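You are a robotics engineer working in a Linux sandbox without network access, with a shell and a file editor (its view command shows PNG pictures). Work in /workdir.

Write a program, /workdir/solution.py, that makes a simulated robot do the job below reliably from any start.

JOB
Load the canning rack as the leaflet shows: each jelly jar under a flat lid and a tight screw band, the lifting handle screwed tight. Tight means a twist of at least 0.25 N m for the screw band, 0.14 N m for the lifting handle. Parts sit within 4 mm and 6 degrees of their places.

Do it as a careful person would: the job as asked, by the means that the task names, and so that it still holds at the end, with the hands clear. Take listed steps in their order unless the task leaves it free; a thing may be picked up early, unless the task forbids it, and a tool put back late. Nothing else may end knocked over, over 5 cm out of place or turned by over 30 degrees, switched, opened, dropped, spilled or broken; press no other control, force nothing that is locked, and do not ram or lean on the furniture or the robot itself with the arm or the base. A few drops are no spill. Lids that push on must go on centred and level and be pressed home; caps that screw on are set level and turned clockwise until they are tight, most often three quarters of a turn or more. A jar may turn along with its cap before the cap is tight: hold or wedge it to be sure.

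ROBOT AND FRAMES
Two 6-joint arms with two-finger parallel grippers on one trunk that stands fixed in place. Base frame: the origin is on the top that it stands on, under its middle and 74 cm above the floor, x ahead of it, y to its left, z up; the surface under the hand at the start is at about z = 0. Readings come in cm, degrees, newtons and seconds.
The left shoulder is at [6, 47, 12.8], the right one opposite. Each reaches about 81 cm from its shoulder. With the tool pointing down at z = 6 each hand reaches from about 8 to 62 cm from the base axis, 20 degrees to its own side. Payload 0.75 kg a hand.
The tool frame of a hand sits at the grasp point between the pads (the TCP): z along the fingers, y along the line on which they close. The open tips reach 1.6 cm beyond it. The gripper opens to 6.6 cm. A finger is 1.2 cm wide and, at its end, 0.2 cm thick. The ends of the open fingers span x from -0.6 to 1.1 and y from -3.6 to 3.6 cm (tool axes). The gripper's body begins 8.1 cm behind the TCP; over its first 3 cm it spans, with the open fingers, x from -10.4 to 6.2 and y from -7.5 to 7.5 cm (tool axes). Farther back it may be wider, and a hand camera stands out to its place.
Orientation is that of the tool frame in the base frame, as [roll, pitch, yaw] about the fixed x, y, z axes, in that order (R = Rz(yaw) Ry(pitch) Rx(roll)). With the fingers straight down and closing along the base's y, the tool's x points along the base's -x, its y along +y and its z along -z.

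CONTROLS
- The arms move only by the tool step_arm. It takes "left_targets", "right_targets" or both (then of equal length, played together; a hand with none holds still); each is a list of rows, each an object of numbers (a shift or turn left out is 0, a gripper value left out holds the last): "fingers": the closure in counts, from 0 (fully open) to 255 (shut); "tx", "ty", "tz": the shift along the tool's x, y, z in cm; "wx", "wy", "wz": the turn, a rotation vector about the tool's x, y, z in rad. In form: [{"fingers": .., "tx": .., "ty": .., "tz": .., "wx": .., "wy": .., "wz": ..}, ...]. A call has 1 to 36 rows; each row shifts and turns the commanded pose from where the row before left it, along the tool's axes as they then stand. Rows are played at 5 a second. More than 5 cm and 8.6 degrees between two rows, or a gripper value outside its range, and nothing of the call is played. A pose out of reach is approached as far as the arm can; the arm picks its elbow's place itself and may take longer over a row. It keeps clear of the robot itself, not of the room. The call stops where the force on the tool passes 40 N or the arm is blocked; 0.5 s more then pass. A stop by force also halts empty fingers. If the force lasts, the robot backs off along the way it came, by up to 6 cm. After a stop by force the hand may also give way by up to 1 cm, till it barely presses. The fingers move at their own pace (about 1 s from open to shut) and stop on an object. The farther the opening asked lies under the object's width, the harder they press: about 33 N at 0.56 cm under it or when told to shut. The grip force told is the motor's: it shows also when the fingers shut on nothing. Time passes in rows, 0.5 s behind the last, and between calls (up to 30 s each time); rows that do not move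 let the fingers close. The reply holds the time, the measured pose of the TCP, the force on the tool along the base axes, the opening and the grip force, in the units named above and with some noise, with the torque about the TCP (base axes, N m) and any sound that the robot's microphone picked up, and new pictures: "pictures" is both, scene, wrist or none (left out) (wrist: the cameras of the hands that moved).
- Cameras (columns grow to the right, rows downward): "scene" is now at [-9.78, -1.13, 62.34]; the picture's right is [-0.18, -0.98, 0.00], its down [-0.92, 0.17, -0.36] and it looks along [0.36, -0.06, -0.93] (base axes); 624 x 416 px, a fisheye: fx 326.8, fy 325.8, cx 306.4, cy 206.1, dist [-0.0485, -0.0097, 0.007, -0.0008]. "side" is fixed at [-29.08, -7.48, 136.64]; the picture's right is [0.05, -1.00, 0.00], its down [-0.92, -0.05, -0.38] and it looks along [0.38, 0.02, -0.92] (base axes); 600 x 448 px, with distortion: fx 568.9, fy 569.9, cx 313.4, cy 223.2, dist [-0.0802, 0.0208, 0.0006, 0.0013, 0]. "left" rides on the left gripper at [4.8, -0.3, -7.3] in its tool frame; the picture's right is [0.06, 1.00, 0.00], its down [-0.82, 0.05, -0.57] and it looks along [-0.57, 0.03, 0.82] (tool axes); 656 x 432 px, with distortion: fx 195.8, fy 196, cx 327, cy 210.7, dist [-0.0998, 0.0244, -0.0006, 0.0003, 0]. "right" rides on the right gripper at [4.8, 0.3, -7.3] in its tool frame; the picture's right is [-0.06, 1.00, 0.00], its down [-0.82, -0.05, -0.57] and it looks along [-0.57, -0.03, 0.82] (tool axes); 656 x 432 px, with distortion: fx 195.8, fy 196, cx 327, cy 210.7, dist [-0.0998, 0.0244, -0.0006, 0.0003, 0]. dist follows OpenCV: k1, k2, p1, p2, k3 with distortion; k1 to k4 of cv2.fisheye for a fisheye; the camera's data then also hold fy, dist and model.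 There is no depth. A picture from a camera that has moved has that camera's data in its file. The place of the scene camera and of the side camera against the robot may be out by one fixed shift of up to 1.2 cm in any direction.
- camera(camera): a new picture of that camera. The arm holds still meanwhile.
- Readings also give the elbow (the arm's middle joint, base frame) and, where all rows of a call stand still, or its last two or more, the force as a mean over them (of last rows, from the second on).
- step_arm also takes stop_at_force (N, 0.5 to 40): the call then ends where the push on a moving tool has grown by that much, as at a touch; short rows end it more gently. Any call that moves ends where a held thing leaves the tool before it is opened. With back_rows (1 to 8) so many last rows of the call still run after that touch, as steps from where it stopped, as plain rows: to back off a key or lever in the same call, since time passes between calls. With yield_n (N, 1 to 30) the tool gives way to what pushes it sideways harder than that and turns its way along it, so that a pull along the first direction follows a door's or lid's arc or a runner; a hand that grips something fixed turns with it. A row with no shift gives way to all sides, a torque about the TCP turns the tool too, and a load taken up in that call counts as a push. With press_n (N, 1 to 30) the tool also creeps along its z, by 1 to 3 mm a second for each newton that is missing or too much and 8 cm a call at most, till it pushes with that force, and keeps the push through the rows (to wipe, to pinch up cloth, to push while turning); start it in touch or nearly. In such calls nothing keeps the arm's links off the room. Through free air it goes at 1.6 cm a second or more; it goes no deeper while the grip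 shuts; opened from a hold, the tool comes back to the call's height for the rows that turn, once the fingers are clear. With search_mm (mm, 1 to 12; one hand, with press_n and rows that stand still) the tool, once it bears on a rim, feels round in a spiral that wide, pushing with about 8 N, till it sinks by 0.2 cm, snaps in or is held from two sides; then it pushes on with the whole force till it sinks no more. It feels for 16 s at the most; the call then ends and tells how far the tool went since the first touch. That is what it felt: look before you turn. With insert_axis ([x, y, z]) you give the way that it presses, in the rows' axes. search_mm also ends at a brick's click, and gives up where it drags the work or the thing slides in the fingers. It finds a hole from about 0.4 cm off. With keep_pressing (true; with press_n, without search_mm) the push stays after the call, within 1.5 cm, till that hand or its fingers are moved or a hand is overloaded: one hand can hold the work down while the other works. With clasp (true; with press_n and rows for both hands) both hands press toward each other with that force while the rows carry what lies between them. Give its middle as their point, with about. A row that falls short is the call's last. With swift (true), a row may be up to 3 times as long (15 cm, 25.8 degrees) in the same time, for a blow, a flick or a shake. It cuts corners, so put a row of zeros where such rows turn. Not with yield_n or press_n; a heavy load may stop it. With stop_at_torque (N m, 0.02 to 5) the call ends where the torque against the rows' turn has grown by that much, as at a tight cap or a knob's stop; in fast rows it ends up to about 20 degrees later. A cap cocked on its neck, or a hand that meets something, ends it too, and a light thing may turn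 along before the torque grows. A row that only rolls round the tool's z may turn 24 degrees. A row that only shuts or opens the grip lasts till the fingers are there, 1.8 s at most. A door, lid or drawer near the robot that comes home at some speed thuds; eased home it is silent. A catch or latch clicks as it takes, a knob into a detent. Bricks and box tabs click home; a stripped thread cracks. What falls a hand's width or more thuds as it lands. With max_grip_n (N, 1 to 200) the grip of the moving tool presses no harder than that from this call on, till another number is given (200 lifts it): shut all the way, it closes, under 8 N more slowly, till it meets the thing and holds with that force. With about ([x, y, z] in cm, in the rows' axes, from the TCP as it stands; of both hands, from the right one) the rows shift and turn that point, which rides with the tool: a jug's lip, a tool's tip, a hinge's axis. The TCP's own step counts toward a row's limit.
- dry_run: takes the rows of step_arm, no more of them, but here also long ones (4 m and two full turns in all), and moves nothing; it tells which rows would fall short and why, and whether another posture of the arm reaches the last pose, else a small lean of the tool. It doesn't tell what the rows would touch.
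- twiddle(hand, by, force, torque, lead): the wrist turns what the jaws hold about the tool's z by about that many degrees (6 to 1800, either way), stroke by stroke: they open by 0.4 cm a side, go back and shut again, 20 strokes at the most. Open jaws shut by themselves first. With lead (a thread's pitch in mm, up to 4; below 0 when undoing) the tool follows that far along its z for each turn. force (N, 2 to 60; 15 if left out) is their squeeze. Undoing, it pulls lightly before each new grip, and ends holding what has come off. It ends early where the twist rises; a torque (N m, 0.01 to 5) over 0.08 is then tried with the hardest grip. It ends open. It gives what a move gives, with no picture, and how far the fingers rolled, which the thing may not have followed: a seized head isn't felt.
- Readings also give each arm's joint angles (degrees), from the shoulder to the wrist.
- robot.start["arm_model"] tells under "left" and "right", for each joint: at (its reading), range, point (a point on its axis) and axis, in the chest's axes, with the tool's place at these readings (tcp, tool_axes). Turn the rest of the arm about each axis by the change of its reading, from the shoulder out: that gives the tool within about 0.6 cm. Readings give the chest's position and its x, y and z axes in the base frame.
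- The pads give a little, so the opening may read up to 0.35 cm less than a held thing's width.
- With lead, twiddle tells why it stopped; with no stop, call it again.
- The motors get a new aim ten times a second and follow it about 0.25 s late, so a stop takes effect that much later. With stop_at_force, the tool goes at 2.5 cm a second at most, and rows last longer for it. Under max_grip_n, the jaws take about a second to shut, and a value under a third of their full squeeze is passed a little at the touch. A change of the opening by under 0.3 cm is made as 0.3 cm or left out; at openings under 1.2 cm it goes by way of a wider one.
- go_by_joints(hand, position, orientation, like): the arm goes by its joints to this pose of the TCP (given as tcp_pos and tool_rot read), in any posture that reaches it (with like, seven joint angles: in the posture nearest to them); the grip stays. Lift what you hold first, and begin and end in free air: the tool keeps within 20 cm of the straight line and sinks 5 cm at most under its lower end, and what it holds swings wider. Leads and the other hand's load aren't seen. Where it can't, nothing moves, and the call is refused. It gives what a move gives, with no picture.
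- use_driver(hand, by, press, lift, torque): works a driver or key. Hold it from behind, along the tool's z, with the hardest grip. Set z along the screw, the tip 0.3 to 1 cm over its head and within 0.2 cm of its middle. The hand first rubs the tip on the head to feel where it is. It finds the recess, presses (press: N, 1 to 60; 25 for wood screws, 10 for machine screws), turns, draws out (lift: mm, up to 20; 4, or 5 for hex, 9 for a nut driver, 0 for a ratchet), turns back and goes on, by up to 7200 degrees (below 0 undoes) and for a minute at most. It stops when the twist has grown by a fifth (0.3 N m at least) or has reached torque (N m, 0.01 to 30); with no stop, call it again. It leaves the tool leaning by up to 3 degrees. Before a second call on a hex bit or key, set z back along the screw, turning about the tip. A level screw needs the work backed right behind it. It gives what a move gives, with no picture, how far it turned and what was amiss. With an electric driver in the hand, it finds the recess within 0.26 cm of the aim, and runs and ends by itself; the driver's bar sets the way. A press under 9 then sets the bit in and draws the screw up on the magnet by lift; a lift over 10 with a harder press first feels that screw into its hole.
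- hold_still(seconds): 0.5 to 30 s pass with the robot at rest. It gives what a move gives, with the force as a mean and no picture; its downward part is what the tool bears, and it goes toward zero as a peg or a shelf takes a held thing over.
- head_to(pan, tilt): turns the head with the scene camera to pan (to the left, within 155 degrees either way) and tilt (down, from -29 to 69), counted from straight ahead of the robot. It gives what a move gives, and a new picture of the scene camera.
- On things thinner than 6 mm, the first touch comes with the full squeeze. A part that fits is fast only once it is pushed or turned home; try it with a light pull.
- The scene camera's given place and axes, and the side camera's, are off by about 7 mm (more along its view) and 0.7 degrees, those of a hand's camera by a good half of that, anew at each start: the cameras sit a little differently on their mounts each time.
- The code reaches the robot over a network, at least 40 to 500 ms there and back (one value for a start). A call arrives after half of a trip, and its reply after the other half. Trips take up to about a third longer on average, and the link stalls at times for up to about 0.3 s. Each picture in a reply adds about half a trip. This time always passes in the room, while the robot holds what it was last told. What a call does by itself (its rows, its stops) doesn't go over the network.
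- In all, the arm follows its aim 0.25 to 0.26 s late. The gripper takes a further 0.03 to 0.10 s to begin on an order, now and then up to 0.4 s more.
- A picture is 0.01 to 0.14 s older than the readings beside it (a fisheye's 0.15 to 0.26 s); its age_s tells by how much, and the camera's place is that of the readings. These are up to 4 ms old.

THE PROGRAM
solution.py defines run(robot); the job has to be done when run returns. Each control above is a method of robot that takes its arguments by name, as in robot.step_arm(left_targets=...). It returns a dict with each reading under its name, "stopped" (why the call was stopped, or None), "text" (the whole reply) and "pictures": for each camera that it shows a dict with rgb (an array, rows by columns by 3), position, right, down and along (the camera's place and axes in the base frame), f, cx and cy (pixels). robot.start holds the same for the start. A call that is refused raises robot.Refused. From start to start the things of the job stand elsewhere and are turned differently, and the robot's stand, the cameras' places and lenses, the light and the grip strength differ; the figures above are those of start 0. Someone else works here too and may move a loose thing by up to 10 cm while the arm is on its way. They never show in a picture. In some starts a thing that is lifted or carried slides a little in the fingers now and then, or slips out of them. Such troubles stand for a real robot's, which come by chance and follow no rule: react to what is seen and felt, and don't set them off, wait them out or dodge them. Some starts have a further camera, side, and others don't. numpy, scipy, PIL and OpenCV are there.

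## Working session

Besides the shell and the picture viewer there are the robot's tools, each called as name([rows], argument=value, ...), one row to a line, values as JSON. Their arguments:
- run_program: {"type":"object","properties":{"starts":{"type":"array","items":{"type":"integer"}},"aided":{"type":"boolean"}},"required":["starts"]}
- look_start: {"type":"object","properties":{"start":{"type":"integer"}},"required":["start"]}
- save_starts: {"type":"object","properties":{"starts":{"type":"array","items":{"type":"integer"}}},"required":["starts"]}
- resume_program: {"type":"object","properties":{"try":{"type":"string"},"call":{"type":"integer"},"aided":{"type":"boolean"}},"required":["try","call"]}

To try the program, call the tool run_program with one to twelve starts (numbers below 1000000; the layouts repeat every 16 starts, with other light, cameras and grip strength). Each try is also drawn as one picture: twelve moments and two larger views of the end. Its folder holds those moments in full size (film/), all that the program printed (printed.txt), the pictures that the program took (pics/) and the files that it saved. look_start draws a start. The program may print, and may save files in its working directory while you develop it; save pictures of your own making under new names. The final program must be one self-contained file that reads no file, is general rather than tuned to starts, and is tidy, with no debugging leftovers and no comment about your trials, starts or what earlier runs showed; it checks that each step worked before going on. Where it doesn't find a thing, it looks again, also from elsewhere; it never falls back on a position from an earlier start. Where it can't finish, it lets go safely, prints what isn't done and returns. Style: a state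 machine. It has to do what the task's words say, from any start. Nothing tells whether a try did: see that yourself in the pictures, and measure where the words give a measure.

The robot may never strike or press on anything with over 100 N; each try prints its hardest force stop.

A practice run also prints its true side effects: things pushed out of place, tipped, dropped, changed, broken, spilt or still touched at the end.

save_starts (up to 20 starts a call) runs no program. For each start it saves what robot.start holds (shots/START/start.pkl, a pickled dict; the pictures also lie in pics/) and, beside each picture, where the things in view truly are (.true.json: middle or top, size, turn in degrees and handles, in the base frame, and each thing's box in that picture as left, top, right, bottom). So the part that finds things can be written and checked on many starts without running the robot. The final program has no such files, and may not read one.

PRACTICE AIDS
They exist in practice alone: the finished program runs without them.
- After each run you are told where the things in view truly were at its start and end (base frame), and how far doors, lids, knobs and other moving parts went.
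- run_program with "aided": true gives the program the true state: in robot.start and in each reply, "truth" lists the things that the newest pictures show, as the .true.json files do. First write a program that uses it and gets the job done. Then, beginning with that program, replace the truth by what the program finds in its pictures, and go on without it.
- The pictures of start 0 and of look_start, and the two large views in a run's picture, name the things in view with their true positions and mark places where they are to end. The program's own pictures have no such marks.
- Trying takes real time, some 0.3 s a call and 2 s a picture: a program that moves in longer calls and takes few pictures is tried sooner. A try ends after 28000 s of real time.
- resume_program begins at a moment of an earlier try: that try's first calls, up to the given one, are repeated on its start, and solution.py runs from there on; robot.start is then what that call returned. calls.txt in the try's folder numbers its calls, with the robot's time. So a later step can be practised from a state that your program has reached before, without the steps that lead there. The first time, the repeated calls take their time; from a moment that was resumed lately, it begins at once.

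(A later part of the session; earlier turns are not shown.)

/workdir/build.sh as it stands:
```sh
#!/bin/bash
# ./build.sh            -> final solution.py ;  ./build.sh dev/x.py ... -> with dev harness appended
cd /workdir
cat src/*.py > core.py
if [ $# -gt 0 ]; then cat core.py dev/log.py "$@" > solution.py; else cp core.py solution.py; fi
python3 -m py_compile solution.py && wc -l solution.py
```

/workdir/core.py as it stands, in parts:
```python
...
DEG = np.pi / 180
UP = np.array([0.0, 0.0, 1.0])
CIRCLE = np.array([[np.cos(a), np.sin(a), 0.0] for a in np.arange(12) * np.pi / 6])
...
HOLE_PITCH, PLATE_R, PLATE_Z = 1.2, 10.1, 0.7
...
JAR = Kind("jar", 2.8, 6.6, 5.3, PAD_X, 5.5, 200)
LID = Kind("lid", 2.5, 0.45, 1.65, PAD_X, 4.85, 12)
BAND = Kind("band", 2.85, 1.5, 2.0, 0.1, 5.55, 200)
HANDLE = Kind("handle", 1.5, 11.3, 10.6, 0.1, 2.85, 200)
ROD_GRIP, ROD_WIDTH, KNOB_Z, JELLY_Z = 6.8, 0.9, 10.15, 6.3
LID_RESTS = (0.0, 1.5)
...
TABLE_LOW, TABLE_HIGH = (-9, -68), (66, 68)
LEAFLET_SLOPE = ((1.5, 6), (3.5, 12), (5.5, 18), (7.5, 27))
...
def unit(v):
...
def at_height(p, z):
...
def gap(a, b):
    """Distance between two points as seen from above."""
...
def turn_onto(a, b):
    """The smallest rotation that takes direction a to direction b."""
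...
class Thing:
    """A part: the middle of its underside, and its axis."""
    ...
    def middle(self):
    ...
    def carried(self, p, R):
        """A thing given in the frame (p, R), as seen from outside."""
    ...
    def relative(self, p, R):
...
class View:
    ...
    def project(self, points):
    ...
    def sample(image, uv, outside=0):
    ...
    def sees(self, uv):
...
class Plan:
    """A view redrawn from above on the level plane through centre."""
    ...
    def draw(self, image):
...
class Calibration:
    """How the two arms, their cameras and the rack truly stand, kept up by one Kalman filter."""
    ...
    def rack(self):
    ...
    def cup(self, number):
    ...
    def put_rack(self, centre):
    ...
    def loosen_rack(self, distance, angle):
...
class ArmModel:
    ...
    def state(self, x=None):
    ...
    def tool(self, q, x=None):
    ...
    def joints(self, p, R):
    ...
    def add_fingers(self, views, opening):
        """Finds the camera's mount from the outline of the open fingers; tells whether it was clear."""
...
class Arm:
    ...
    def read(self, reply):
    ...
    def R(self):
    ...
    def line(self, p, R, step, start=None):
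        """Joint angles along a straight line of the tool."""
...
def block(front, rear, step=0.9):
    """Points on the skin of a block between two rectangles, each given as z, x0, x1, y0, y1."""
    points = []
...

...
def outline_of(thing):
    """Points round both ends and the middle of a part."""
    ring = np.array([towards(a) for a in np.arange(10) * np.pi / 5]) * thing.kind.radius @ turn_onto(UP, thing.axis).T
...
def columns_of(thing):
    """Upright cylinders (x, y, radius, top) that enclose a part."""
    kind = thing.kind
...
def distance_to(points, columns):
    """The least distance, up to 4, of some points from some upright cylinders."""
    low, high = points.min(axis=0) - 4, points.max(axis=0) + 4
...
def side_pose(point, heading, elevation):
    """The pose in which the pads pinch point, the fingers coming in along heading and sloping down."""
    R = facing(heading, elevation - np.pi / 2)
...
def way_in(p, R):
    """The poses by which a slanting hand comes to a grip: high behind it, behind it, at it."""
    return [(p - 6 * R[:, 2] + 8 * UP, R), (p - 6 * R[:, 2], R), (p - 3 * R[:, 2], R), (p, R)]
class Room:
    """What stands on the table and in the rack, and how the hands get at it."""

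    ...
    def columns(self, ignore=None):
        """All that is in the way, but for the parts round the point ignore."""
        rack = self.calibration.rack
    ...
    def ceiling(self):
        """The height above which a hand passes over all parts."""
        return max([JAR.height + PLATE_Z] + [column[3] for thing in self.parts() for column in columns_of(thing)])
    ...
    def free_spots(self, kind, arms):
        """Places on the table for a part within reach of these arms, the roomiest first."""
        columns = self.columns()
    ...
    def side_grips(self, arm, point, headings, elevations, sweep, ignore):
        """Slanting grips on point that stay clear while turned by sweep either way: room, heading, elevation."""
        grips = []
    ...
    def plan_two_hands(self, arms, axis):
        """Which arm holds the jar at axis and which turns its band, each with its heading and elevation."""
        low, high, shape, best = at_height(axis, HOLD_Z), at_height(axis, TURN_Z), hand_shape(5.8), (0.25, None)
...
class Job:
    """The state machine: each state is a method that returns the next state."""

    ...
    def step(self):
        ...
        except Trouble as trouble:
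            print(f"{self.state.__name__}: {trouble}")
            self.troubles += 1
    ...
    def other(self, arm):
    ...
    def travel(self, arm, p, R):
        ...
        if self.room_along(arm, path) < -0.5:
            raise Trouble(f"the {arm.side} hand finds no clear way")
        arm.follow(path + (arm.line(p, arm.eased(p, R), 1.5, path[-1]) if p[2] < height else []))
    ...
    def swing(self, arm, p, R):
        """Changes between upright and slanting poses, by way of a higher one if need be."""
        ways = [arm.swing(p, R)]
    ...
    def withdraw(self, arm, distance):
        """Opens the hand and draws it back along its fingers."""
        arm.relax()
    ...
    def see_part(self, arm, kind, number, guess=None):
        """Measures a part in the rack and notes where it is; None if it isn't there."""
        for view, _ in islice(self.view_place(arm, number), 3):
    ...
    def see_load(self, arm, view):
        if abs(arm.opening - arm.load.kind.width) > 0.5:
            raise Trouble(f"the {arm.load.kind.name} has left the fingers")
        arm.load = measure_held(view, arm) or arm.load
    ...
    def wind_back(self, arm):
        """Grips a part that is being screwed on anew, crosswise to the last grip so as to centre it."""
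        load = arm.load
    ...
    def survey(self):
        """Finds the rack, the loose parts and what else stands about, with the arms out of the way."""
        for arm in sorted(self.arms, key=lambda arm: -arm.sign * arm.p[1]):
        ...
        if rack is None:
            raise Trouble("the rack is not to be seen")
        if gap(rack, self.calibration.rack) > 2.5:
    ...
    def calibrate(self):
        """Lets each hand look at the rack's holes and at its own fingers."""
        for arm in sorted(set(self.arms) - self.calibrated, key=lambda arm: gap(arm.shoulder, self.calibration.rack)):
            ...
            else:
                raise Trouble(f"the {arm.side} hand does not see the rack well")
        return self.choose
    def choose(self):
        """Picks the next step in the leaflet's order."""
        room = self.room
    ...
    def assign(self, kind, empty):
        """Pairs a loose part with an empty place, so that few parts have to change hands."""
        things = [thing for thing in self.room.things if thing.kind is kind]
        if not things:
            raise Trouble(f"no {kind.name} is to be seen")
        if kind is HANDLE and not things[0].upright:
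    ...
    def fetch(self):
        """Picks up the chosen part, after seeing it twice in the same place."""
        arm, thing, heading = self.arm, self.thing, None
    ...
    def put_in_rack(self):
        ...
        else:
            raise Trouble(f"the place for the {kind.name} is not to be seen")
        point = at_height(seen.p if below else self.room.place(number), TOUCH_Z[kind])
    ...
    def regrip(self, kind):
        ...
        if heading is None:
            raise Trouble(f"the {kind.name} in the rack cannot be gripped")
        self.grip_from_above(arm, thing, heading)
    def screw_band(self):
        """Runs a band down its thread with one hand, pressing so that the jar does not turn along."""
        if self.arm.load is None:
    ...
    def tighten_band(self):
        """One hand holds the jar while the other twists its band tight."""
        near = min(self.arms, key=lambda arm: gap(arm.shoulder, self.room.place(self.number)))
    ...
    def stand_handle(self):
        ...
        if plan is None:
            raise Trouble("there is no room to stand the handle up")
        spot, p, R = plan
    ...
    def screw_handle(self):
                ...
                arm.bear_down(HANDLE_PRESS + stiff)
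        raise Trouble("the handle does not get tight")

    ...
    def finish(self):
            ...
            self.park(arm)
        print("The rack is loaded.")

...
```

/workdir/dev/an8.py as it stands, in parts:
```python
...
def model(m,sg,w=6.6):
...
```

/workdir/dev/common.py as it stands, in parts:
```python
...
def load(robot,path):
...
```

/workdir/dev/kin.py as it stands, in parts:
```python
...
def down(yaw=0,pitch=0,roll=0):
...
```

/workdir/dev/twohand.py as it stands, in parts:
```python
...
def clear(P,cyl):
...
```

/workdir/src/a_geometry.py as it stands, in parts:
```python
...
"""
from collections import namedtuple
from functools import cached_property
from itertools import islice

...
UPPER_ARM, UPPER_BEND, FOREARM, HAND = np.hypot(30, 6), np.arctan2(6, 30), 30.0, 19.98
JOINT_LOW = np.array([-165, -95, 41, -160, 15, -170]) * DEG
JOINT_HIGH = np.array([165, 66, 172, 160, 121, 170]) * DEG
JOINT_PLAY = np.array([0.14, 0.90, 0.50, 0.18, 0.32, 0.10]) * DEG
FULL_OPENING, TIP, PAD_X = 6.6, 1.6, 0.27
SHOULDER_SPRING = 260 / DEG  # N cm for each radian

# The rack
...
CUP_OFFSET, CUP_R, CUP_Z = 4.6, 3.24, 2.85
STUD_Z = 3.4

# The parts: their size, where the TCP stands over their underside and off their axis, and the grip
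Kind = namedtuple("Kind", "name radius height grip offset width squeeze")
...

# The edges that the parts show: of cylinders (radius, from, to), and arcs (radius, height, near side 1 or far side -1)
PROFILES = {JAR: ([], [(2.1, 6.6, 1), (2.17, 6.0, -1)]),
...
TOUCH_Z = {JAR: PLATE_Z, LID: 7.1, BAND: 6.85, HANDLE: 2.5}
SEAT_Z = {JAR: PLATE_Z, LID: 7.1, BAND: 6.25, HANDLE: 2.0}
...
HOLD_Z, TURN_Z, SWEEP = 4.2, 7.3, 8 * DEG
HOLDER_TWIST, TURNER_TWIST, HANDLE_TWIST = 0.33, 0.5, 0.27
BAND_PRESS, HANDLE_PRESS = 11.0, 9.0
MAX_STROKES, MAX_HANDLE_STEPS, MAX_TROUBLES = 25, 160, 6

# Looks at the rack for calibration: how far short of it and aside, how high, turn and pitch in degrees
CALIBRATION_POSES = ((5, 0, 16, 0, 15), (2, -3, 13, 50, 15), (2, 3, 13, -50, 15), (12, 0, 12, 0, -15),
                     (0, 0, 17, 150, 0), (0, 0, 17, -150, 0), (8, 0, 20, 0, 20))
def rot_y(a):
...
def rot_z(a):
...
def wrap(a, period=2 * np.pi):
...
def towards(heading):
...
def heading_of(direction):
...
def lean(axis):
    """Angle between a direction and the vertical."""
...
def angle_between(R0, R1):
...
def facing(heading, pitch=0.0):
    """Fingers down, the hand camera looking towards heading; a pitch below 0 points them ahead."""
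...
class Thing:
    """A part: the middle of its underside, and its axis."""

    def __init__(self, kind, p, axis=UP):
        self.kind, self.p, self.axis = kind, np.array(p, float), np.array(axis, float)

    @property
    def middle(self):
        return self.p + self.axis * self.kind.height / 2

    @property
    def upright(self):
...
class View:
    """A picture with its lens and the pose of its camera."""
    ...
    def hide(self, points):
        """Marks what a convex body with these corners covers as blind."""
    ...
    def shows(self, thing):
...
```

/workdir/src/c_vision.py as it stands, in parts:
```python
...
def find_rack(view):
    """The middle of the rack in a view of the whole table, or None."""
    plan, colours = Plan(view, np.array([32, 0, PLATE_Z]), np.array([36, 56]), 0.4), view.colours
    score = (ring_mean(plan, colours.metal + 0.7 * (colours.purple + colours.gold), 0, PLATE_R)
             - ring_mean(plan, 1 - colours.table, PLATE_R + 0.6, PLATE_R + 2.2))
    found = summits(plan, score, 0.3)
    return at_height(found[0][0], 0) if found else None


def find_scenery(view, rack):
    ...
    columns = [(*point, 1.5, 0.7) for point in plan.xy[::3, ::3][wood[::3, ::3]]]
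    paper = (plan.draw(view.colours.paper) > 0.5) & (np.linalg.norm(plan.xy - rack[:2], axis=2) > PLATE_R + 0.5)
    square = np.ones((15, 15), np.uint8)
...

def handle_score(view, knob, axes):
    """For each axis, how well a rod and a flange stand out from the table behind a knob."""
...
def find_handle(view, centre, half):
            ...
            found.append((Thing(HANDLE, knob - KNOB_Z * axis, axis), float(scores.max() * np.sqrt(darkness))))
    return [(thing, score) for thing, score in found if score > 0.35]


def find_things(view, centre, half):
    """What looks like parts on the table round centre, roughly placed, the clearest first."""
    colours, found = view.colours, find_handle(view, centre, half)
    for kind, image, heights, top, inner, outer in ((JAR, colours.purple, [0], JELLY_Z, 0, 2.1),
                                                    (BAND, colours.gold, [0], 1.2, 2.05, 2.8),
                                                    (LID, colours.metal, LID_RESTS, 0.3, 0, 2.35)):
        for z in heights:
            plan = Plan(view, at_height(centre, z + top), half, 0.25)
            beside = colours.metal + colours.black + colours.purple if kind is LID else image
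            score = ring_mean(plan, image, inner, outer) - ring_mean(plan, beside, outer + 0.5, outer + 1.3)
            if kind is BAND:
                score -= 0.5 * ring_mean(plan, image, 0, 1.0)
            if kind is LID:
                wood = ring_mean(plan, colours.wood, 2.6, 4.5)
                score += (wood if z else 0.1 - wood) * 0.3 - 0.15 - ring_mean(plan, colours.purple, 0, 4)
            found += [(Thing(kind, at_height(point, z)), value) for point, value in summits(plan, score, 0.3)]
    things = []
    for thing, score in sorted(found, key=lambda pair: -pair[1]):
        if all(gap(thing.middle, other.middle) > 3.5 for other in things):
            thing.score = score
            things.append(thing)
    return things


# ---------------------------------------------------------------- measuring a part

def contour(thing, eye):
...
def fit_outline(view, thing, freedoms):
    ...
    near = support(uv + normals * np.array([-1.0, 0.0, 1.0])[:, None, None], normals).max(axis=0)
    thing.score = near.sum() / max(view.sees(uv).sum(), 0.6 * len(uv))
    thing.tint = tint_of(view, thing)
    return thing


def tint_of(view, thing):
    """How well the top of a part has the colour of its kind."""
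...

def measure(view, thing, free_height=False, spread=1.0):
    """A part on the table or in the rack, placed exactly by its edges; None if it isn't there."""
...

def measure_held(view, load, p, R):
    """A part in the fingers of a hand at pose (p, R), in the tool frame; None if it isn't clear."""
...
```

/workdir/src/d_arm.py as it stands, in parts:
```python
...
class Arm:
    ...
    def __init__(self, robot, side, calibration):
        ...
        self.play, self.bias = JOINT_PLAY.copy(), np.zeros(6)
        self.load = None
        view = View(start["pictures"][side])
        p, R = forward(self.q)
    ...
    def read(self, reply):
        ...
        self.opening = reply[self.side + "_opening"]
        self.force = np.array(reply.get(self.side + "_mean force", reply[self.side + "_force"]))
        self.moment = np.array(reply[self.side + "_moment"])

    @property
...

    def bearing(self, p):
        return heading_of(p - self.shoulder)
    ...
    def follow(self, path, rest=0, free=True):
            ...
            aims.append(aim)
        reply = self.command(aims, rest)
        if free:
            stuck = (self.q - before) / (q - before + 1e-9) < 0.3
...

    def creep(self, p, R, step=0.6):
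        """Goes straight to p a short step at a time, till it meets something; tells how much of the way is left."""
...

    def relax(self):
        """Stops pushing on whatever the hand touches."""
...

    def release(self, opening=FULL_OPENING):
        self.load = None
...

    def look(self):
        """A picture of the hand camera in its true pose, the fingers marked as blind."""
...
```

```bash
cd /workdir; mkdir -p old/v2 && cp src/* old/v2/ && cp dev/harness.py dev/cfg.py old/v2/; sed -n '/screw_band/,+22p' runs/018_start107/printed.txt | cut -c1-150 | head -50; python3 dev/evalm.py '/workdir/runs/018_start10[0467]' '' 1 2>&1 | cut -c1-230 | head -40
```

```text
370 t=606 screw_band right band 2
    371 bear [23.86 -9.88  8.68] -> [23.82 -9.9   8.56] F [-2.9 -4.8 19.1]
    372 roll q6 169 [23.79 -9.94  8.01] F [-3.5 -6.4 10.5] M [ 0.25 -0.09  0.13] open 5.48
    373 bear [23.79 -9.94  8.01] -> [23.79 -9.94  8.01] F [-0.6 -0.5  4.6]
    375 roll q6 -100 [ 23.9  -10.13   7.85] F [-1.4 -3.2 -0.9] M [ 0.2  -0.21  0.03] open 6.59
    376 grip right 5.48 24.8 moved [-0.02  0.01 -0.  ] M [-0.23  0.21 -0.05]
    377 bear [ 23.88 -10.12   7.85] -> [ 23.88 -10.11   7.83] F [ -3.8 -10.2  15.8]
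    378 roll q6 169 [ 23.76 -10.     7.08] F [-1.8 -3.5  7.6] M [0.1  0.13 0.11] open 5.48
    379 bear [ 23.76 -10.     7.08] -> [ 23.77 -10.     7.08] F [2.6 4.9 3.8]
    381 roll q6 -100 [ 23.84 -10.15   7.04] F [-3.2 -5.6 -0.1] M [ 0.24 -0.06 -0.04] open 6.59
    382 grip right 5.48 24.5 moved [ 0.01  0.01 -0.  ] M [-0.33  0.17 -0.03]
    383 bear [ 23.85 -10.14   7.04] -> [ 23.85 -10.1    6.9 ] F [ -3.2 -11.8  14.1]
    384 roll q6 170 [23.71 -9.92  6.75] F [ 0.2  1.6 17.2] M [-0.17  0.37  0.07] open 5.5
    391 rack True [28.39 -5.42] -0.5
    391 truth screw band [23.7, -10.1, 7.0] yaw 152.0 tilt 0 expected [23.88 -9.77  7.6 ]
391 t=652 fetch right band 3
    393 truth screw band [41.6, -30.0, 0.7] yaw 107.0 tilt 0 expected [ 41.6  -30.     0.72]
    395 truth screw band [41.6, -30.0, 0.7] yaw 107.0 tilt 0 expected [ 41.6  -30.     0.72]
    395 settle right [ 41.69 -29.96   4.08] from [0.12 0.   0.  ] to [0.12 0.   0.  ] tilt 0.3 calls 0
    399 creep 0.012344828817453912 [ 41.69 -29.96   1.98] miss [0.03 0.03 0.01] F [1.6 1.1 4.7]
    400 grip right 5.5 25.1 moved [-0.05 -0.02 -0.13] M [ 0.14  0.33 -0.04]
401 t=671 put_in_rack right band 3
    404 rack True [28.41 -5.45] -0.6
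413 t=691 screw_band right band 3
    414 bear [ 33.09 -10.14   8.71] -> [ 33.12 -10.09   8.64] F [-3.7 -1.6 20. ]
    415 roll q6 169 [ 33.11 -10.09   8.05] F [ 0.5  3.9 18. ] M [-0.23  0.23  0.07] open 5.48
    416 bear [ 33.11 -10.09   8.05] -> [ 33.11 -10.1    8.06] F [ 7.4 10.5  8.4]
    418 roll q6 -100 [ 32.99 -10.3    7.76] F [3.2 4.  0.2] M [-0.15  0.2  -0.08] open 6.59
    419 grip right 5.48 24.7 moved [ 0.03 -0.01  0.  ] M [ 0.25 -0.3  -0.02]
    420 bear [ 33.02 -10.31   7.76] -> [ 33.04 -10.25   7.7 ] F [ -7.5 -10.3  14.5]
    421 roll q6 169 [ 32.98 -10.16   6.94] F [-1.2  0.3  8.7] M [-0.14  0.17  0.2 ] open 5.48
    422 bear [ 32.98 -10.16   6.94] -> [ 32.99 -10.16   6.94] F [5.5 8.6 4.3]
    424 roll q6 -100 [ 33.04 -10.46   6.74] F [0. 0. 0.] M [ 0.2  -0.15 -0.08] open 6.57
    425 grip right 5.44 24.8 moved [-0.07  0.02  0.01] M [-0.21  0.27 -0.04]
    426 bear [ 32.97 -10.44   6.75] -> [ 32.99 -10.41   6.71] F [-6.2 -8.2 15.8]
    427 roll q6 169 [ 32.93 -10.22   6.38] F [-1.9 -2.4 13.2] M [0.17 0.02 0.13] open 5.42
    434 rack True [28.4  -5.52] -1.1
    434 truth screw band [32.9, -10.3, 7.0] yaw 141.0 tilt 0 expected [ 33.05 -10.2    7.6 ]
434 t=736 fetch right band 1
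    436 truth screw band [13.7, -34.6, 0.7] yaw 5.0 tilt 0 expected [ 13.7  -34.6    0.72]
    438 truth screw band [13.7, -34.6, 0.7] yaw 5.0 tilt 0 expected [ 13.7  -34.6    0.72]
    438 settle right [ 13.75 -34.52   4.11] from [-0.04 -0.08  0.  ] to [-0.04 -0.08  0.  ] tilt 0.8 calls 0
    442 creep 0.054457454450014264 [ 13.75 -34.52   1.98] miss [0.01 0.   0.05] F [-1.7  0.7  7.5]
    443 grip right 5.52 25.3 moved [-0.02 -0.05 -0.05] M [-0.22  0.12 -0.03]
444 t=754 put_in_rack right band 1
    447 rack True [28.36 -5.53] -1.0
454 t=771 screw_band right band 1
    455 bear [23.73 -0.9   8.85] -> [23.84 -0.84  8.74] F [-3. -7. 15.]
    456 roll q6 169 [23.81 -0.74  8.12] F [-0.5 -4.1 11.5] M [-0.07  0.29  0.08] open 5.48
    457 bear [23.81 -0.74  8.12] -> [23.81 -0.74  8.12] F [-1.3 -2.8  4.8]
time 48
('FALSE', 'band') 139 med [0. 0. 0.] sd [0. 0. 0.] max [0. 0. 0.] share [0.   0.03 0.14 0.72] tint [0.  0.  0.3]
('FALSE', 'handle') 129 med [0. 0. 0.] sd [0. 0. 0.] max [0. 0. 0.] share [0.   0.02 0.16 0.39] tint [0.   0.   0.28]
('FALSE', 'jar') 145 med [0. 0. 0.] sd [0. 0. 0.] max [0. 0. 0.] share [0.   0.02 0.17 1.  ] tint [0.   0.   0.77]
('FALSE', 'lid') 139 med [0. 0. 0.] sd [0. 0. 0.] max [0. 0. 0.] share [0.   0.03 0.13 0.99] tint [0.   0.48 1.  ]
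('held', 'band', 'set_down') 22 med [ 0.03 -0.01  0.01] sd [0.06 0.07 0.04] max [0.11 0.23 0.1 ] share [0.97 0.98 1.01 1.03] tint [0.54 0.59 1.  ]
('held', 'band', 'view_place') 16 med [ 0.04 -0.01  0.04] sd [0.07 0.04 0.04] max [0.15 0.07 0.17] share [0.9  0.94 1.01 1.04] tint [0.5  0.59 0.97]
('held', 'handle', 'set_down') 3 med [-0.08 -0.04  0.28] sd [0.04 0.04 0.01] max [0.09 0.05 0.28] share [0.81 0.82 0.86 0.89] tint [0.07 0.25 1.  ]
('held', 'handle', 'view_place') 3 med [-0.09 -0.01  0.21] sd [0.03 0.05 0.04] max [0.09 0.1  0.28] share [0.82 0.82 0.83 0.88] tint [0.1  0.27 1.  ]
('held', 'jar', 'set_down') 22 med [-0.03  0.01 -0.03] sd [0.06 0.05 0.04] max [0.13 0.09 0.13] share [0.98 1.01 1.04 1.09] tint [0.02 0.05 1.  ]
('held', 'jar', 'view_place') 16 med [-0.01 -0.01 -0.05] sd [0.04 0.04 0.03] max [0.1  0.08 0.1 ] share [1.   1.01 1.04 1.08] tint [0.02 0.04 0.99]
('held', 'lid', 'set_down') 23 med [-0.03  0.01 -0.02] sd [0.09 0.08 0.06] max [0.31 0.18 0.14] share [0.8  0.88 0.94 1.01] tint [1. 1. 1.]
('held', 'lid', 'view_place') 16 med [-0.05 -0.03  0.01] sd [0.05 0.04 0.04] max [0.14 0.1  0.08] share [0.84 0.88 0.99 1.05] tint [1. 1. 1.]
('rack', 'band', True) 35 med [-0.01 -0.02  0.03] sd [0.04 0.04 0.05] max [0.1  0.09 0.09] share [1. 1. 1. 1.] tint [0.87 0.89 1.  ]
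('rack', 'handle', True) 1 med [ 0.01 -0.02  0.05] sd [0. 0. 0.] max [0.01 0.02 0.05] share [0.88 0.88 0.88 0.88] tint [0.72 0.72 0.72]
('rack', 'jar', False) 16 med [-0.04 -0.04  0.  ] sd [0.05 0.06 0.  ] max [0.14 0.11 0.  ] share [0.96 0.98 0.99 1.  ] tint [0.52 0.6  0.99]
('rack', 'jar', True) 16 med [-0.05 -0.03 -0.02] sd [0.04 0.04 0.16] max [0.09 0.1  0.42] share [0.97 0.97 0.99 1.  ] tint [0.42 0.56 0.83]
('rack', 'lid', False) 32 med [ 0.02 -0.01  0.  ] sd [0.06 0.04 0.  ] max [0.12 0.08 0.  ] share [0.76 0.77 0.83 0.95] tint [0.95 1.   1.  ]
('table', 'band', True, np.False_) 22 med [-0.03  0.02  0.  ] sd [0.1 0.1 0. ] max [0.3  0.26 0.  ] share [1. 1. 1. 1.] tint [0.86 1.   1.  ]
('table', 'band', True, np.True_) 22 med [-0.01 -0.01  0.  ] sd [0.12 0.1  0.  ] max [0.36 0.26 0.  ] share [1. 1. 1. 1.] tint [1. 1. 1.]
('table', 'handle', False, np.False_) 5 med [0.05 0.03 0.  ] sd [0.1  0.05 0.  ] max [0.2  0.07 0.  ] share [0.78 0.78 0.82 0.83] tint [0.51 0.53 0.98]
('table', 'handle', False, np.True_) 1 med [0.03 0.02 0.  ] sd [0. 0. 0.] max [0.03 0.02 0.  ] share [0.8 0.8 0.8 0.8] tint [1. 1. 1.]
('table', 'handle', True, np.True_) 6 med [ 0.05 -0.04  0.  ] sd [0.03 0.03 0.  ] max [0.06 0.05 0.  ] share [0.85 0.85 0.87 0.88] tint [0.91 0.95 1.  ]
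('table', 'jar', True, np.True_) 44 med [ 0.04 -0.02  0.  ] sd [0.07 0.07 0.  ] max [0.23 0.21 0.  ] share [1. 1. 1. 1.] tint [0.76 0.91 1.  ]
('table', 'lid', True, np.False_) 24 med [-0.03 -0.02  0.  ] sd [0.06 0.07 0.  ] max [0.2  0.15 0.  ] share [0.92 0.96 0.99 1.  ] tint [1. 1. 1.]
('table', 'lid', True, np.True_) 23 med [-0.02 -0.01  0.  ] sd [0.08 0.07 0.  ] max [0.23 0.15 0.  ] share [0.86 0.94 1.   1.  ] tint [1. 1. 1.]
('tilt', 'band') 38 med [1.13 0.98 1.03] sd [0.91 0.63 0.96] max [2.83 3.44 3.13] share [0.9  0.97 1.01 1.04] tint [0. 0. 0.]
('tilt', 'handle') 6 med [ 0.23 -0.32  0.27] sd [0.33 0.27 0.24] max [0.95 0.74 0.73] share [0.81 0.82 0.84 0.89] tint [0. 0. 0.]
('tilt', 'jar') 38 med [0.47 1.04 0.01] sd [0.61 0.85 0.32] max [1.65 2.72 0.78] share [0.98 1.01 1.04 1.09] tint [0. 0. 0.]
('tilt', 'lid') 39 med [0.2 0.  0. ] sd [0.47 0.   0.  ] max [0.85 0.   0.  ] share [0.8  0.88 0.97 1.05] tint [0. 0. 0.]
false 018_start100/pics/146_right.png 0.40889269510904946 0.44313106206960534
('held', 'lid', 'set_down') 018_start100/pics/435_right.png [ 0.31  0.06 -0.05] 0.82
false 018_start100/pics/455_right.png 0.7047126770019532 0.8861834472172234
false 018_start104/pics/030_left.png 0.7746623039245606 0.39534733645441583
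('rack', 'jar', True) 018_start104/pics/066_left.png [0.   0.04 0.42] 0.99
false 018_start104/pics/197_right.png 0.9423534024146295 0.3259981722168938
false 018_start104/pics/407_left.png 0.7031232198079427 0.9933402470792029
false 018_start104/pics/409_left.png 0.8098946253458659 0.919024716351302
false 018_start104/pics/456_right.png 0.7466180801391602 0.8982259601728949
('table', 'band', True, np.False_) 018_start104/pics/493_right.png [-0.29 -0.23  0.  ] 1.0
```

```bash
cd /workdir; python3 - <<'EOF'
import re
p='src/c_vision.py'; s=open(p).read()
s=s.replace('''    plan, colours = Plan(view, np.array([32, 0, PLATE_Z]), np.array([36, 56]), 0.4), view.colours
    score = (ring_mean(plan, colours.metal + 0.7 * (colours.purple + colours.gold), 0, PLATE_R)
             - ring_mean(plan, 1 - colours.table, PLATE_R + 0.6, PLATE_R + 2.2))
    found = summits(plan, score, 0.3)
    return at_height(found[0][0], 0) if found else None
''','''    plan, colours = Plan(view, np.array([32, 0, PLATE_Z]), np.array([36, 50]), 0.4), view.colours
    inside = ring_mean(plan, 1 - colours.table - colours.wood, 0, PLATE_R)
    around = ring_mean(plan, colours.table, PLATE_R + 0.6, PLATE_R + 2.2)
    found = summits(plan, inside * around * np.all(np.abs(plan.xy - [32, 0]) < [20, 33], axis=2), 0.3)
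    return at_height(found[0][0], 0) if found else None
''')
old=s[s.index("    paper = (plan.draw(view.colours.paper) > 0.5)"):s.index("def handle_score")]
new='''    white = (plan.draw(view.colours.paper) > 0.5) & (np.linalg.norm(plan.xy - rack[:2], axis=2) > PLATE_R + 0.5)
    paper = cv2.morphologyEx(white.astype(np.uint8), cv2.MORPH_CLOSE, np.ones((5, 5), np.uint8))
    paper = ndimage.binary_fill_holes(np.pad(paper, ((0, 1), (0, 0)), constant_values=1))[:-1]
    paper = cv2.morphologyEx(paper.astype(np.uint8), cv2.MORPH_OPEN, np.ones((15, 15), np.uint8))
    foot = np.array([plan.xy[line.argmax(), k] for k, line in enumerate(paper.T) if line.any()]).reshape(-1, 2)
    foot = foot[(foot[:, 0] > 25) & (foot[:, 0] < 64) & (np.abs(foot[:, 1]) < 55)]
    if len(foot) > 30:
        slope = np.median((foot[20:, 0] - foot[:-20, 0]) / (foot[20:, 1] - foot[:-20, 1]))
        offset = np.median(foot[:, 0] - slope * foot[:, 1])
        margin = np.abs(plan.xy[..., 0] - slope * plan.xy[..., 1] - offset - 1.5) < 1.5
        runs, _ = ndimage.label(ndimage.binary_closing((white & margin).any(axis=0), iterations=2))
        along = plan.xy[0, runs == np.argmax(np.bincount(runs, runs > 0)), 1]
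        for y in np.linspace(along[0], along[-1], len(along) // 4 + 2):
            columns += [(offset + slope * y + back, y - slope * back, 1.8, top) for back, top in LEAFLET_SLOPE]
    return columns


'''
s=s.replace(old,new)
s=s.replace('''    return [(thing, score) for thing, score in found if score > 0.35]
''','''    return [(thing, score) for thing, score in found if score > 0.3]
''')
old=s[s.index("def find_things"):s.index("# ---------------------------------------------------------------- measuring a part")]
new='''def find_things(view, centre, half):
    """What looks like parts on the table round centre, roughly placed, the clearest first."""
    colours, found = view.colours, find_handle(view, centre, half)
    for kind, image, heights, top, inner, outer, least in ((JAR, colours.purple, [0], JELLY_Z, 0, 2.1, 0.25),
                                                           (BAND, colours.gold, [0], 1.2, 2.05, 2.8, 0.35),
                                                           (LID, colours.metal, LID_RESTS, 0.3, 0, 2.35, 0.4)):
        for z in heights:
            plan = Plan(view, at_height(centre, z + top), half, 0.25)
            beside = colours.metal + colours.black + colours.purple if kind is LID else image
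            score = ring_mean(plan, image, inner, outer) - ring_mean(plan, beside, outer + 0.5, outer + 1.3)
            if kind is BAND:
                score -= 0.5 * ring_mean(plan, image, 0, 1.0)
            if kind is LID:
                wood = ring_mean(plan, colours.wood, 2.6, 4.5)
                score += (wood if z else 0.1 - wood) * 0.3 - 0.15 - ring_mean(plan, colours.purple, 0, 4)
            found += [(Thing(kind, at_height(point, z)), value) for point, value in summits(plan, score, least)]
    things = []
    for thing, score in sorted(found, key=lambda pair: -pair[1]):
        on_table = np.all(thing.middle[:2] > TABLE_LOW) and np.all(thing.middle[:2] < TABLE_HIGH)
        if on_table and all(gap(thing.middle, other.middle) > 3.5 for other in things):
            thing.score = score
            things.append(thing)
    return things


'''
s=s.replace(old,new)
s=s.replace('''    thing.tint = tint_of(view, thing)
    return thing
''','''    return thing if thing.score > 0.6 and has_colour(view, thing) else None
''')
old=s[s.index("def tint_of"):s.index("def measure(")]
new='''def has_colour(view, thing):
    """Whether the top of a lid or a band has the colour of its kind; the other parts are told by their shape."""
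    colours = view.colours
    if thing.kind not in (LID, BAND):
        return True
    image, radii, least = ((colours.gold, (2.2, 2.6), 0.4) if thing.kind is BAND else
                           (1 - colours.purple - colours.gold - colours.wood, (0.7, 1.5, 2.2), 0.88))
    disc = np.concatenate([radius * CIRCLE for radius in radii]) + (thing.kind.height - 0.2) * UP
    uv = view.project(thing.p + disc @ turn_onto(UP, thing.axis).T)
    return view.sample(image, uv)[view.sees(uv)].sum() > least * max(view.sees(uv).sum(), 6)


'''
s=s.replace(old,new)
old=s[s.index("def measure_held"):]
new='''def locate(view, thing):
    """Measures a loose part; a lid is taken to rest at the height that suits its size best."""
    guesses, ray = [thing], thing.p - view.p
    if thing.kind is LID:
        guesses = [Thing(LID, thing.p + ray * (z - thing.p[2]) / ray[2]) for z in LID_RESTS]
    return max(filter(None, (measure(view, guess) for guess in guesses)), key=lambda found: found.score, default=None)


def measure_held(view, load, p, R):
    """A part in the fingers of a hand at pose (p, R), in the tool frame; as it was unless it clearly slid."""
    none, steps = np.zeros(3), np.arange(-0.8, 0.81, 0.1)
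    freedoms = [(R[:, 0], none, steps), (R[:, 1] / 5, none, [0])]
    if load.kind is not LID:
        freedoms += [(R[:, 2], none, steps[::2]), (none, R[:, 1] / 5, steps[::2]), (none, R[:, 0] / 50, [0])]
    found = fit_outline(view, load.carried(p, R), freedoms)
    if found is None:
        return load
    found = found.relative(p, R)
    tilted = load.kind is HANDLE or load.kind is JAR and found.axis @ load.axis < np.cos(3 * DEG)
    axis = unit(found.axis * [1, 0, 1]) if tilted else load.axis
    shift = found.p + found.axis * load.kind.height - load.p - axis * load.kind.height
    return Thing(load.kind, load.p + shift * [1, 0, 1] * ((np.abs(shift) > 0.17) | tilted), axis)
'''
s=s.replace(old,new)
open(p,'w').write(s)
EOF
grep -n "KNOB_Z\|JELLY" src/*.py | head -20
```

```text
src/a_geometry.py:41:ROD_GRIP, ROD_WIDTH, KNOB_Z, JELLY_Z = 6.8, 0.9, 10.15, 6.3
src/c_vision.py:86:    points = knob + axes[:, None] * (along - KNOB_Z)
src/c_vision.py:102:                    (KNOB_Z, unit(np.array([[x, y, 1] for x in (-0.03, 0, 0.03) for y in (-0.03, 0, 0.03)])))):
src/c_vision.py:107:            axis = UP if z == KNOB_Z else axes[np.argmax(scores)]
src/c_vision.py:108:            found.append((Thing(HANDLE, knob - KNOB_Z * axis, axis), float(scores.max() * np.sqrt(darkness))))
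src/c_vision.py:115:    for kind, image, heights, top, inner, outer, least in ((JAR, colours.purple, [0], JELLY_Z, 0, 2.1, 0.25),
```

```bash
cd /workdir; python3 - <<'EOF'
p='src/a_geometry.py'; s=open(p).read()
s=s.replace("from collections import namedtuple\nfrom functools import cached_property\n","from collections import Counter, namedtuple\nfrom functools import cached_property, lru_cache\n")
s=s.replace('''FULL_OPENING, TIP, PAD_X = 6.6, 1.6, 0.27
SHOULDER_SPRING = 260 / DEG  # N cm for each radian
''','''JOINT_SPRING = 260 / DEG  # of shoulder and elbow, in N cm for each radian
FULL_OPENING, TIP, PAD_X, PAD_Z = 6.6, 1.6, 0.27, 1.1
''')
old=s[s.index("# The parts: their size"):s.index("# The edges that the parts show")]
s=s.replace(old,'''# The parts: their places in the rack, their size, where the TCP stands over their underside and off
# their axis, and the width and force of the grip
Kind = namedtuple("Kind", "name places radius height grip offset width squeeze")
CUPS, STUD = (0, 1, 2, 3), 4
JAR = Kind("jar", CUPS, 2.8, 6.6, 5.3, PAD_X, 5.5, 200)
LID = Kind("lid", CUPS, 2.5, 0.45, 1.65, PAD_X, 4.85, 12)
BAND = Kind("band", CUPS, 2.85, 1.5, 2.0, 0.1, 5.55, 200)
HANDLE = Kind("handle", (STUD,), 1.5, 11.3, 10.6, 0.1, 2.85, 200)
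LEAFLET_ORDER = (JAR, LID, BAND, HANDLE)
ROD_GRIP, ROD_WIDTH, ROD_OPENING, KNOB_Z, JELLY_Z = 6.8, 0.9, 3.6, 10.15, 6.3
LID_RESTS = (0.0, 0.7, 1.5)  # on the table, on the board, on a peg of the board

''')
old=s[s.index("BAND_PRESS, HANDLE_PRESS"):s.index("# Looks at the rack")]
s=s.replace(old,'''LIGHT_PRESS, FIRM_PRESS = 5.0, 9.0
MAX_SWEEPS, MAX_HANDLE_STEPS = 30, 170
PATIENCE = 60  # states that may pass without progress

''')
s=s.replace('''    def __init__(self, kind, p, axis=UP):
        self.kind, self.p, self.axis = kind, np.array(p, float), np.array(axis, float)
''','''    def __init__(self, kind, p, axis=UP):
        self.kind, self.p, self.axis = kind, np.array(p, float), np.array(axis, float)
        self.score, self.measured = 0.0, False
''')
s=s.replace('''    """A part: the middle of its underside, and its axis."""''','''    """A part: the middle of its underside, its axis, and how clearly it was seen."""''')
open(p,'w').write(s)

p='src/c_vision.py'; s=open(p).read()
s=s.replace('''    thing.score = near.sum() / max(view.sees(uv).sum(), 0.6 * len(uv))
''','''    thing.score, thing.measured = near.sum() / max(view.sees(uv).sum(), 0.6 * len(uv)), True
''')
s=s.replace("(LID, colours.metal, LID_RESTS, 0.3","(LID, colours.metal, LID_RESTS[::2], 0.3")
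open(p,'w').write(s)

p='src/d_arm.py'; s=open(p).read()
s=s.replace('''        self.load = None
        view = View(start["pictures"][side])''','''        self.goal, self.load = self.q, None
        view = View(start["pictures"][side])''')
s=s.replace('''        self.force = np.array(reply.get(self.side + "_mean force", reply[self.side + "_force"]))
        self.moment = np.array(reply[self.side + "_moment"])
''','''        self.twist = reply[self.side + "_moment"][2]
''')
s=s.replace('''    def bearing(self, p):''','''    @property
    def heading(self):
        return heading_of(-self.R[:, 0])

    def bearing(self, p):''')
s=s.replace('''        reply = self.command(aims, rest)
        if free:''','''        self.goal = q
        reply = self.command(aims, rest)
        if free:''')
old=s[s.index("    def creep("):s.index("    def relax(")]
s=s.replace(old,'''    def creep(self, p, R, way, step):
        """Goes along way to p a short step at a time, till it meets something; tells how much is left."""
        learnt, stalls, left = (self.bias, self.play), 0, (p - self.p) @ way
        while left > 0.12 and stalls < 3:
            asked = left / np.ceil(left / step)
            self.follow([self.trimmed(p - (left - asked) * way, R, (0.2, 0, 0.12))], rest=1)
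            left, gain = (p - self.p) @ way, left - (p - self.p) @ way
            learnt, stalls = ((self.bias, self.play), 0) if gain > 0.4 * asked else (learnt, stalls + 1)
        self.bias, self.play = learnt
        return left

    def screw(self, axis, roll, force):
        """Rolls the wrist to an angle over an upright axis, pressing down by the springs of shoulder and elbow."""
        q = self.model.joints(at_height(axis, self.p[2]), facing(self.heading))
        levers = gap(axis, self.shoulder) - np.array([0, UPPER_ARM * np.sin(q[1] + UPPER_BEND)])
        aim = (q + self.bias)[:5]
        aim[1:3] += force * levers / JOINT_SPRING + [self.play[1], 0]
        self.command([np.r_[aim, self.aim[5]], np.r_[aim, roll]], rest=1)

    def roll_to(self, angle):
        self.command([np.r_[self.aim[:5], angle]], rest=1)

''')
old=s[s.index("    def release("):s.index("    def look(")]
s=s.replace(old,'''    def close_on(self, kind, width):
        self.set_fingers(0, max_grip_n=kind.squeeze)
        if abs(self.opening - width) > 0.35:
            raise Trouble(f"the fingers did not get the {kind.name}")

    def release(self, opening=FULL_OPENING):
        self.relax()
        self.load = None
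        self.set_fingers(opening, max_grip_n=200)

    def still_holds(self):
        width = self.load.kind.width if lean(-self.load.axis) < 45 * DEG else ROD_WIDTH
        return abs(self.opening - width) < 0.45

''')
open(p,'w').write(s)
EOF
cat > src/e_room.py <<'EOF'


# ---------------------------------------------------------------- room to move

def block(front, rear, step):
    """Points on the skin of a block between two rectangles, each given as z, x0, x1, y0, y1."""
    points = []
    for t in np.linspace(0, 1, int(abs(front[0] - rear[0]) / step) + 2):
        z, x0, x1, y0, y1 = np.array(front) * (1 - t) + np.array(rear) * t
        xs, ys = (np.linspace(low, high, int((high - low) / step) + 2) for low, high in ((x0, x1), (y0, y1)))
        points += [(x, y, z) for x in xs for y in ys if t in (0, 1) or x in xs[[0, -1]] or y in ys[[0, -1]]]
    return np.array(points)


FINGER = np.r_[block((1.6, -0.28, 0.82, 0, 0.25), (-2.4, -1.6, 1.75, 0.3, 2.0), 0.6),
               block((-2.4, -1.6, 1.75, 0.3, 2.0), (-4.5, -2.5, 2.5, 0.4, 2.8), 1.1),
               block((-4.5, -2.5, 2.5, 0.4, 2.8), (-7.4, -2.2, 2.2, 0.4, 2.7), 1.5)]
BODY = np.r_[block((-7.4, -2.8, 2.8, -7.5, 7.5), (-10, -2.8, 2.8, -7.5, 7.5), 1.6),
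             block((-7.1, 2.8, 6.2, -1.4, 1.4), (-9.4, 2.8, 6.2, -1.4, 1.4), 1.3),
             block((-8.6, -4.2, 1.5, -2.4, 2.4), (-13.5, -4.2, 1.5, -2.4, 2.4), 2.5),
             block((-9.8, -11.3, -9, -2.6, 2.6), (-13.5, -9, -4, -2.6, 2.6), 1.5),
             block((-13.5, -3, 3, -3, 3), (-23, -3, 3, -3, 3), 2.5)]


@lru_cache
def hand_shape(opening):
    finger = FINGER + [0, opening / 2, 0]
    return np.r_[finger, finger * [1, -1, 1], BODY]


def arm_shape(arm, p, R, opening=FULL_OPENING):
    """Points on the skin of a hand in a pose, and of its forearm."""
    q = arm.model.joints(p, R)
    elbow = arm.shoulder + UPPER_ARM * (rot_z(q[0]) @ rot_y(q[1] + UPPER_BEND))[:, 2]
    forearm = np.linspace(p - HAND * R[:, 2], elbow, 10)[:, None] + 3.3 * CIRCLE @ (rot_z(q[0]) @ rot_y(q[1] + q[2])).T
    return np.r_[p + hand_shape(opening) @ R.T, forearm.reshape(-1, 3)]


def outline_of(thing):
    """Points round both ends and the middle of a part."""
    ring = thing.kind.radius * CIRCLE @ turn_onto(UP, thing.axis).T
    return np.concatenate([thing.p + thing.axis * thing.kind.height * t + ring for t in (0, 0.5, 1)])


def columns_of(thing):
    """Upright cylinders (x, y, radius, top) that enclose a part."""
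    kind = thing.kind
    if thing.upright:
        return [(*thing.p[:2], kind.radius, thing.p[2] + kind.height)]
    along = np.linspace(0, kind.height, int(kind.height / 1.5) + 2)
    return [(*point[:2], kind.radius, point[2] + kind.radius) for point in thing.p + along[:, None] * thing.axis]


def distance_to(points, columns):
    """The least distance, up to 4, of some points from some upright cylinders."""
    low, high = points.min(axis=0) - 4, points.max(axis=0) + 4
    centres, radii = columns[:, :2], columns[:, 2:3]
    near = columns[np.all((centres + radii > low[:2]) & (centres - radii < high[:2]), axis=1) & (columns[:, 3] > low[2])]
    beside = np.hypot(points[:, None, 0] - near[:, 0], points[:, None, 1] - near[:, 1]) - near[:, 2]
    return float(np.maximum(beside, points[:, None, 2] - near[:, 3]).min(initial=4.0))


def hold_of(kind, pitch=0.0):
    """How an upright part sits in a hand that takes it from above at this pitch, in the tool frame."""
    axis = facing(0, pitch).T @ UP
    return Thing(kind, [kind.offset, 0, PAD_Z] - axis * (kind.grip - PAD_Z), axis)


def pose_for(load, point, heading):
    """The pose of a hand whose load stands upright with its underside at point."""
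    R = facing(heading)
    R = turn_onto(R @ load.axis, UP) @ R
    return point - R @ load.p, R


def entry_of(kind, p, R):
    """Where the fingers of a grip from above are drawn back just clear of the part."""
    return p + R[:, 2] * (kind.height - kind.grip + TIP + 0.7) / R[2, 2]


def side_pose(point, heading, elevation):
    """The pose in which the pads pinch point, the fingers coming in along heading and sloping down."""
    R = facing(heading, elevation - np.pi / 2)
    return point - R @ [PAD_X, 0, PAD_Z], R


def way_in(p, R):
    """The poses by which a slanting hand comes to a grip: high behind it, behind it, at it."""
    return [(p - 6 * R[:, 2] + 8 * UP, R), (p - 6 * R[:, 2], R), (p - 3 * R[:, 2], R), (p, R)]


class Room:
    """What stands on the table and in the rack, and how the hands get at it."""

    MAST = [(0, 0, 5.6, 5.5), (0, 0, 4.3, 13), (-2, 0, 3.2, 35), (-6, 0, 4, 60)]

    def __init__(self, calibration, arms):
        self.calibration, self.arms = calibration, arms
        self.scenery, self.things, self.racked = [], [], {}
        self.phantoms, self.mishaps = [], []

    # ------------------------------------------------------------ what is where

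    def place(self, number):
        return self.calibration.rack if number == STUD else self.calibration.cup(number)

    def record(self, number, thing):
        self.racked[thing.kind, number] = thing.relative(self.calibration.rack, rot_z(self.calibration.rack_turn))

    def part(self, kind, number):
        return self.racked[kind, number].carried(self.calibration.rack, rot_z(self.calibration.rack_turn))

    def parts(self):
        return self.things + [self.part(*key) for key in self.racked]

    def loose(self, kind):
        return [thing for thing in self.things if thing.kind is kind]

    def due(self, kind):
        """How many parts of a kind must still be on the table."""
        held = sum(arm.load is not None and arm.load.kind is kind for arm in self.arms)
        return max(sum((kind, number) not in self.racked for number in kind.places) - held, 0)

    def complete(self):
        return all(len(self.loose(kind)) >= self.due(kind) for kind in LEAFLET_ORDER)

    def find(self, view, centre, half):
        """What looks like loose parts in a view, leaving out the robot, the rack and the leaflet."""
        rack, blind = self.calibration.rack, view.blind.copy()
        screens = self.MAST[:2] + [(*rack[:2], PLATE_R + 0.5, CUP_Z)] + [column for column in self.scenery if column[3] > 1]
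        screens += [column for key in self.racked for column in columns_of(self.part(*key))]
        for x, y, _ in (arm.shoulder for arm in self.arms):
            screens += [(x, y, 10.5, 2.5), (x, y, 7, 17), (x - 14, y, 5, 12)]
        for x, y, radius, top in screens:
            view.hide(np.r_[radius * CIRCLE, radius * CIRCLE + top * UP] + [x, y, 0])
        found = [thing for thing in find_things(view, centre, half) if gap(thing.middle, rack) > PLATE_R + 0.9]
        view.blind = blind
        return found

    def update(self, found, doubted):
        """Takes in the parts found in a view; doubted ones that were not found stay only while some are missing."""
        for thing in doubted:
            thing.score, thing.measured = 0.0, False
        things = found + [thing for thing in self.things if all(gap(thing.middle, new.middle) > 4 for new in found)]
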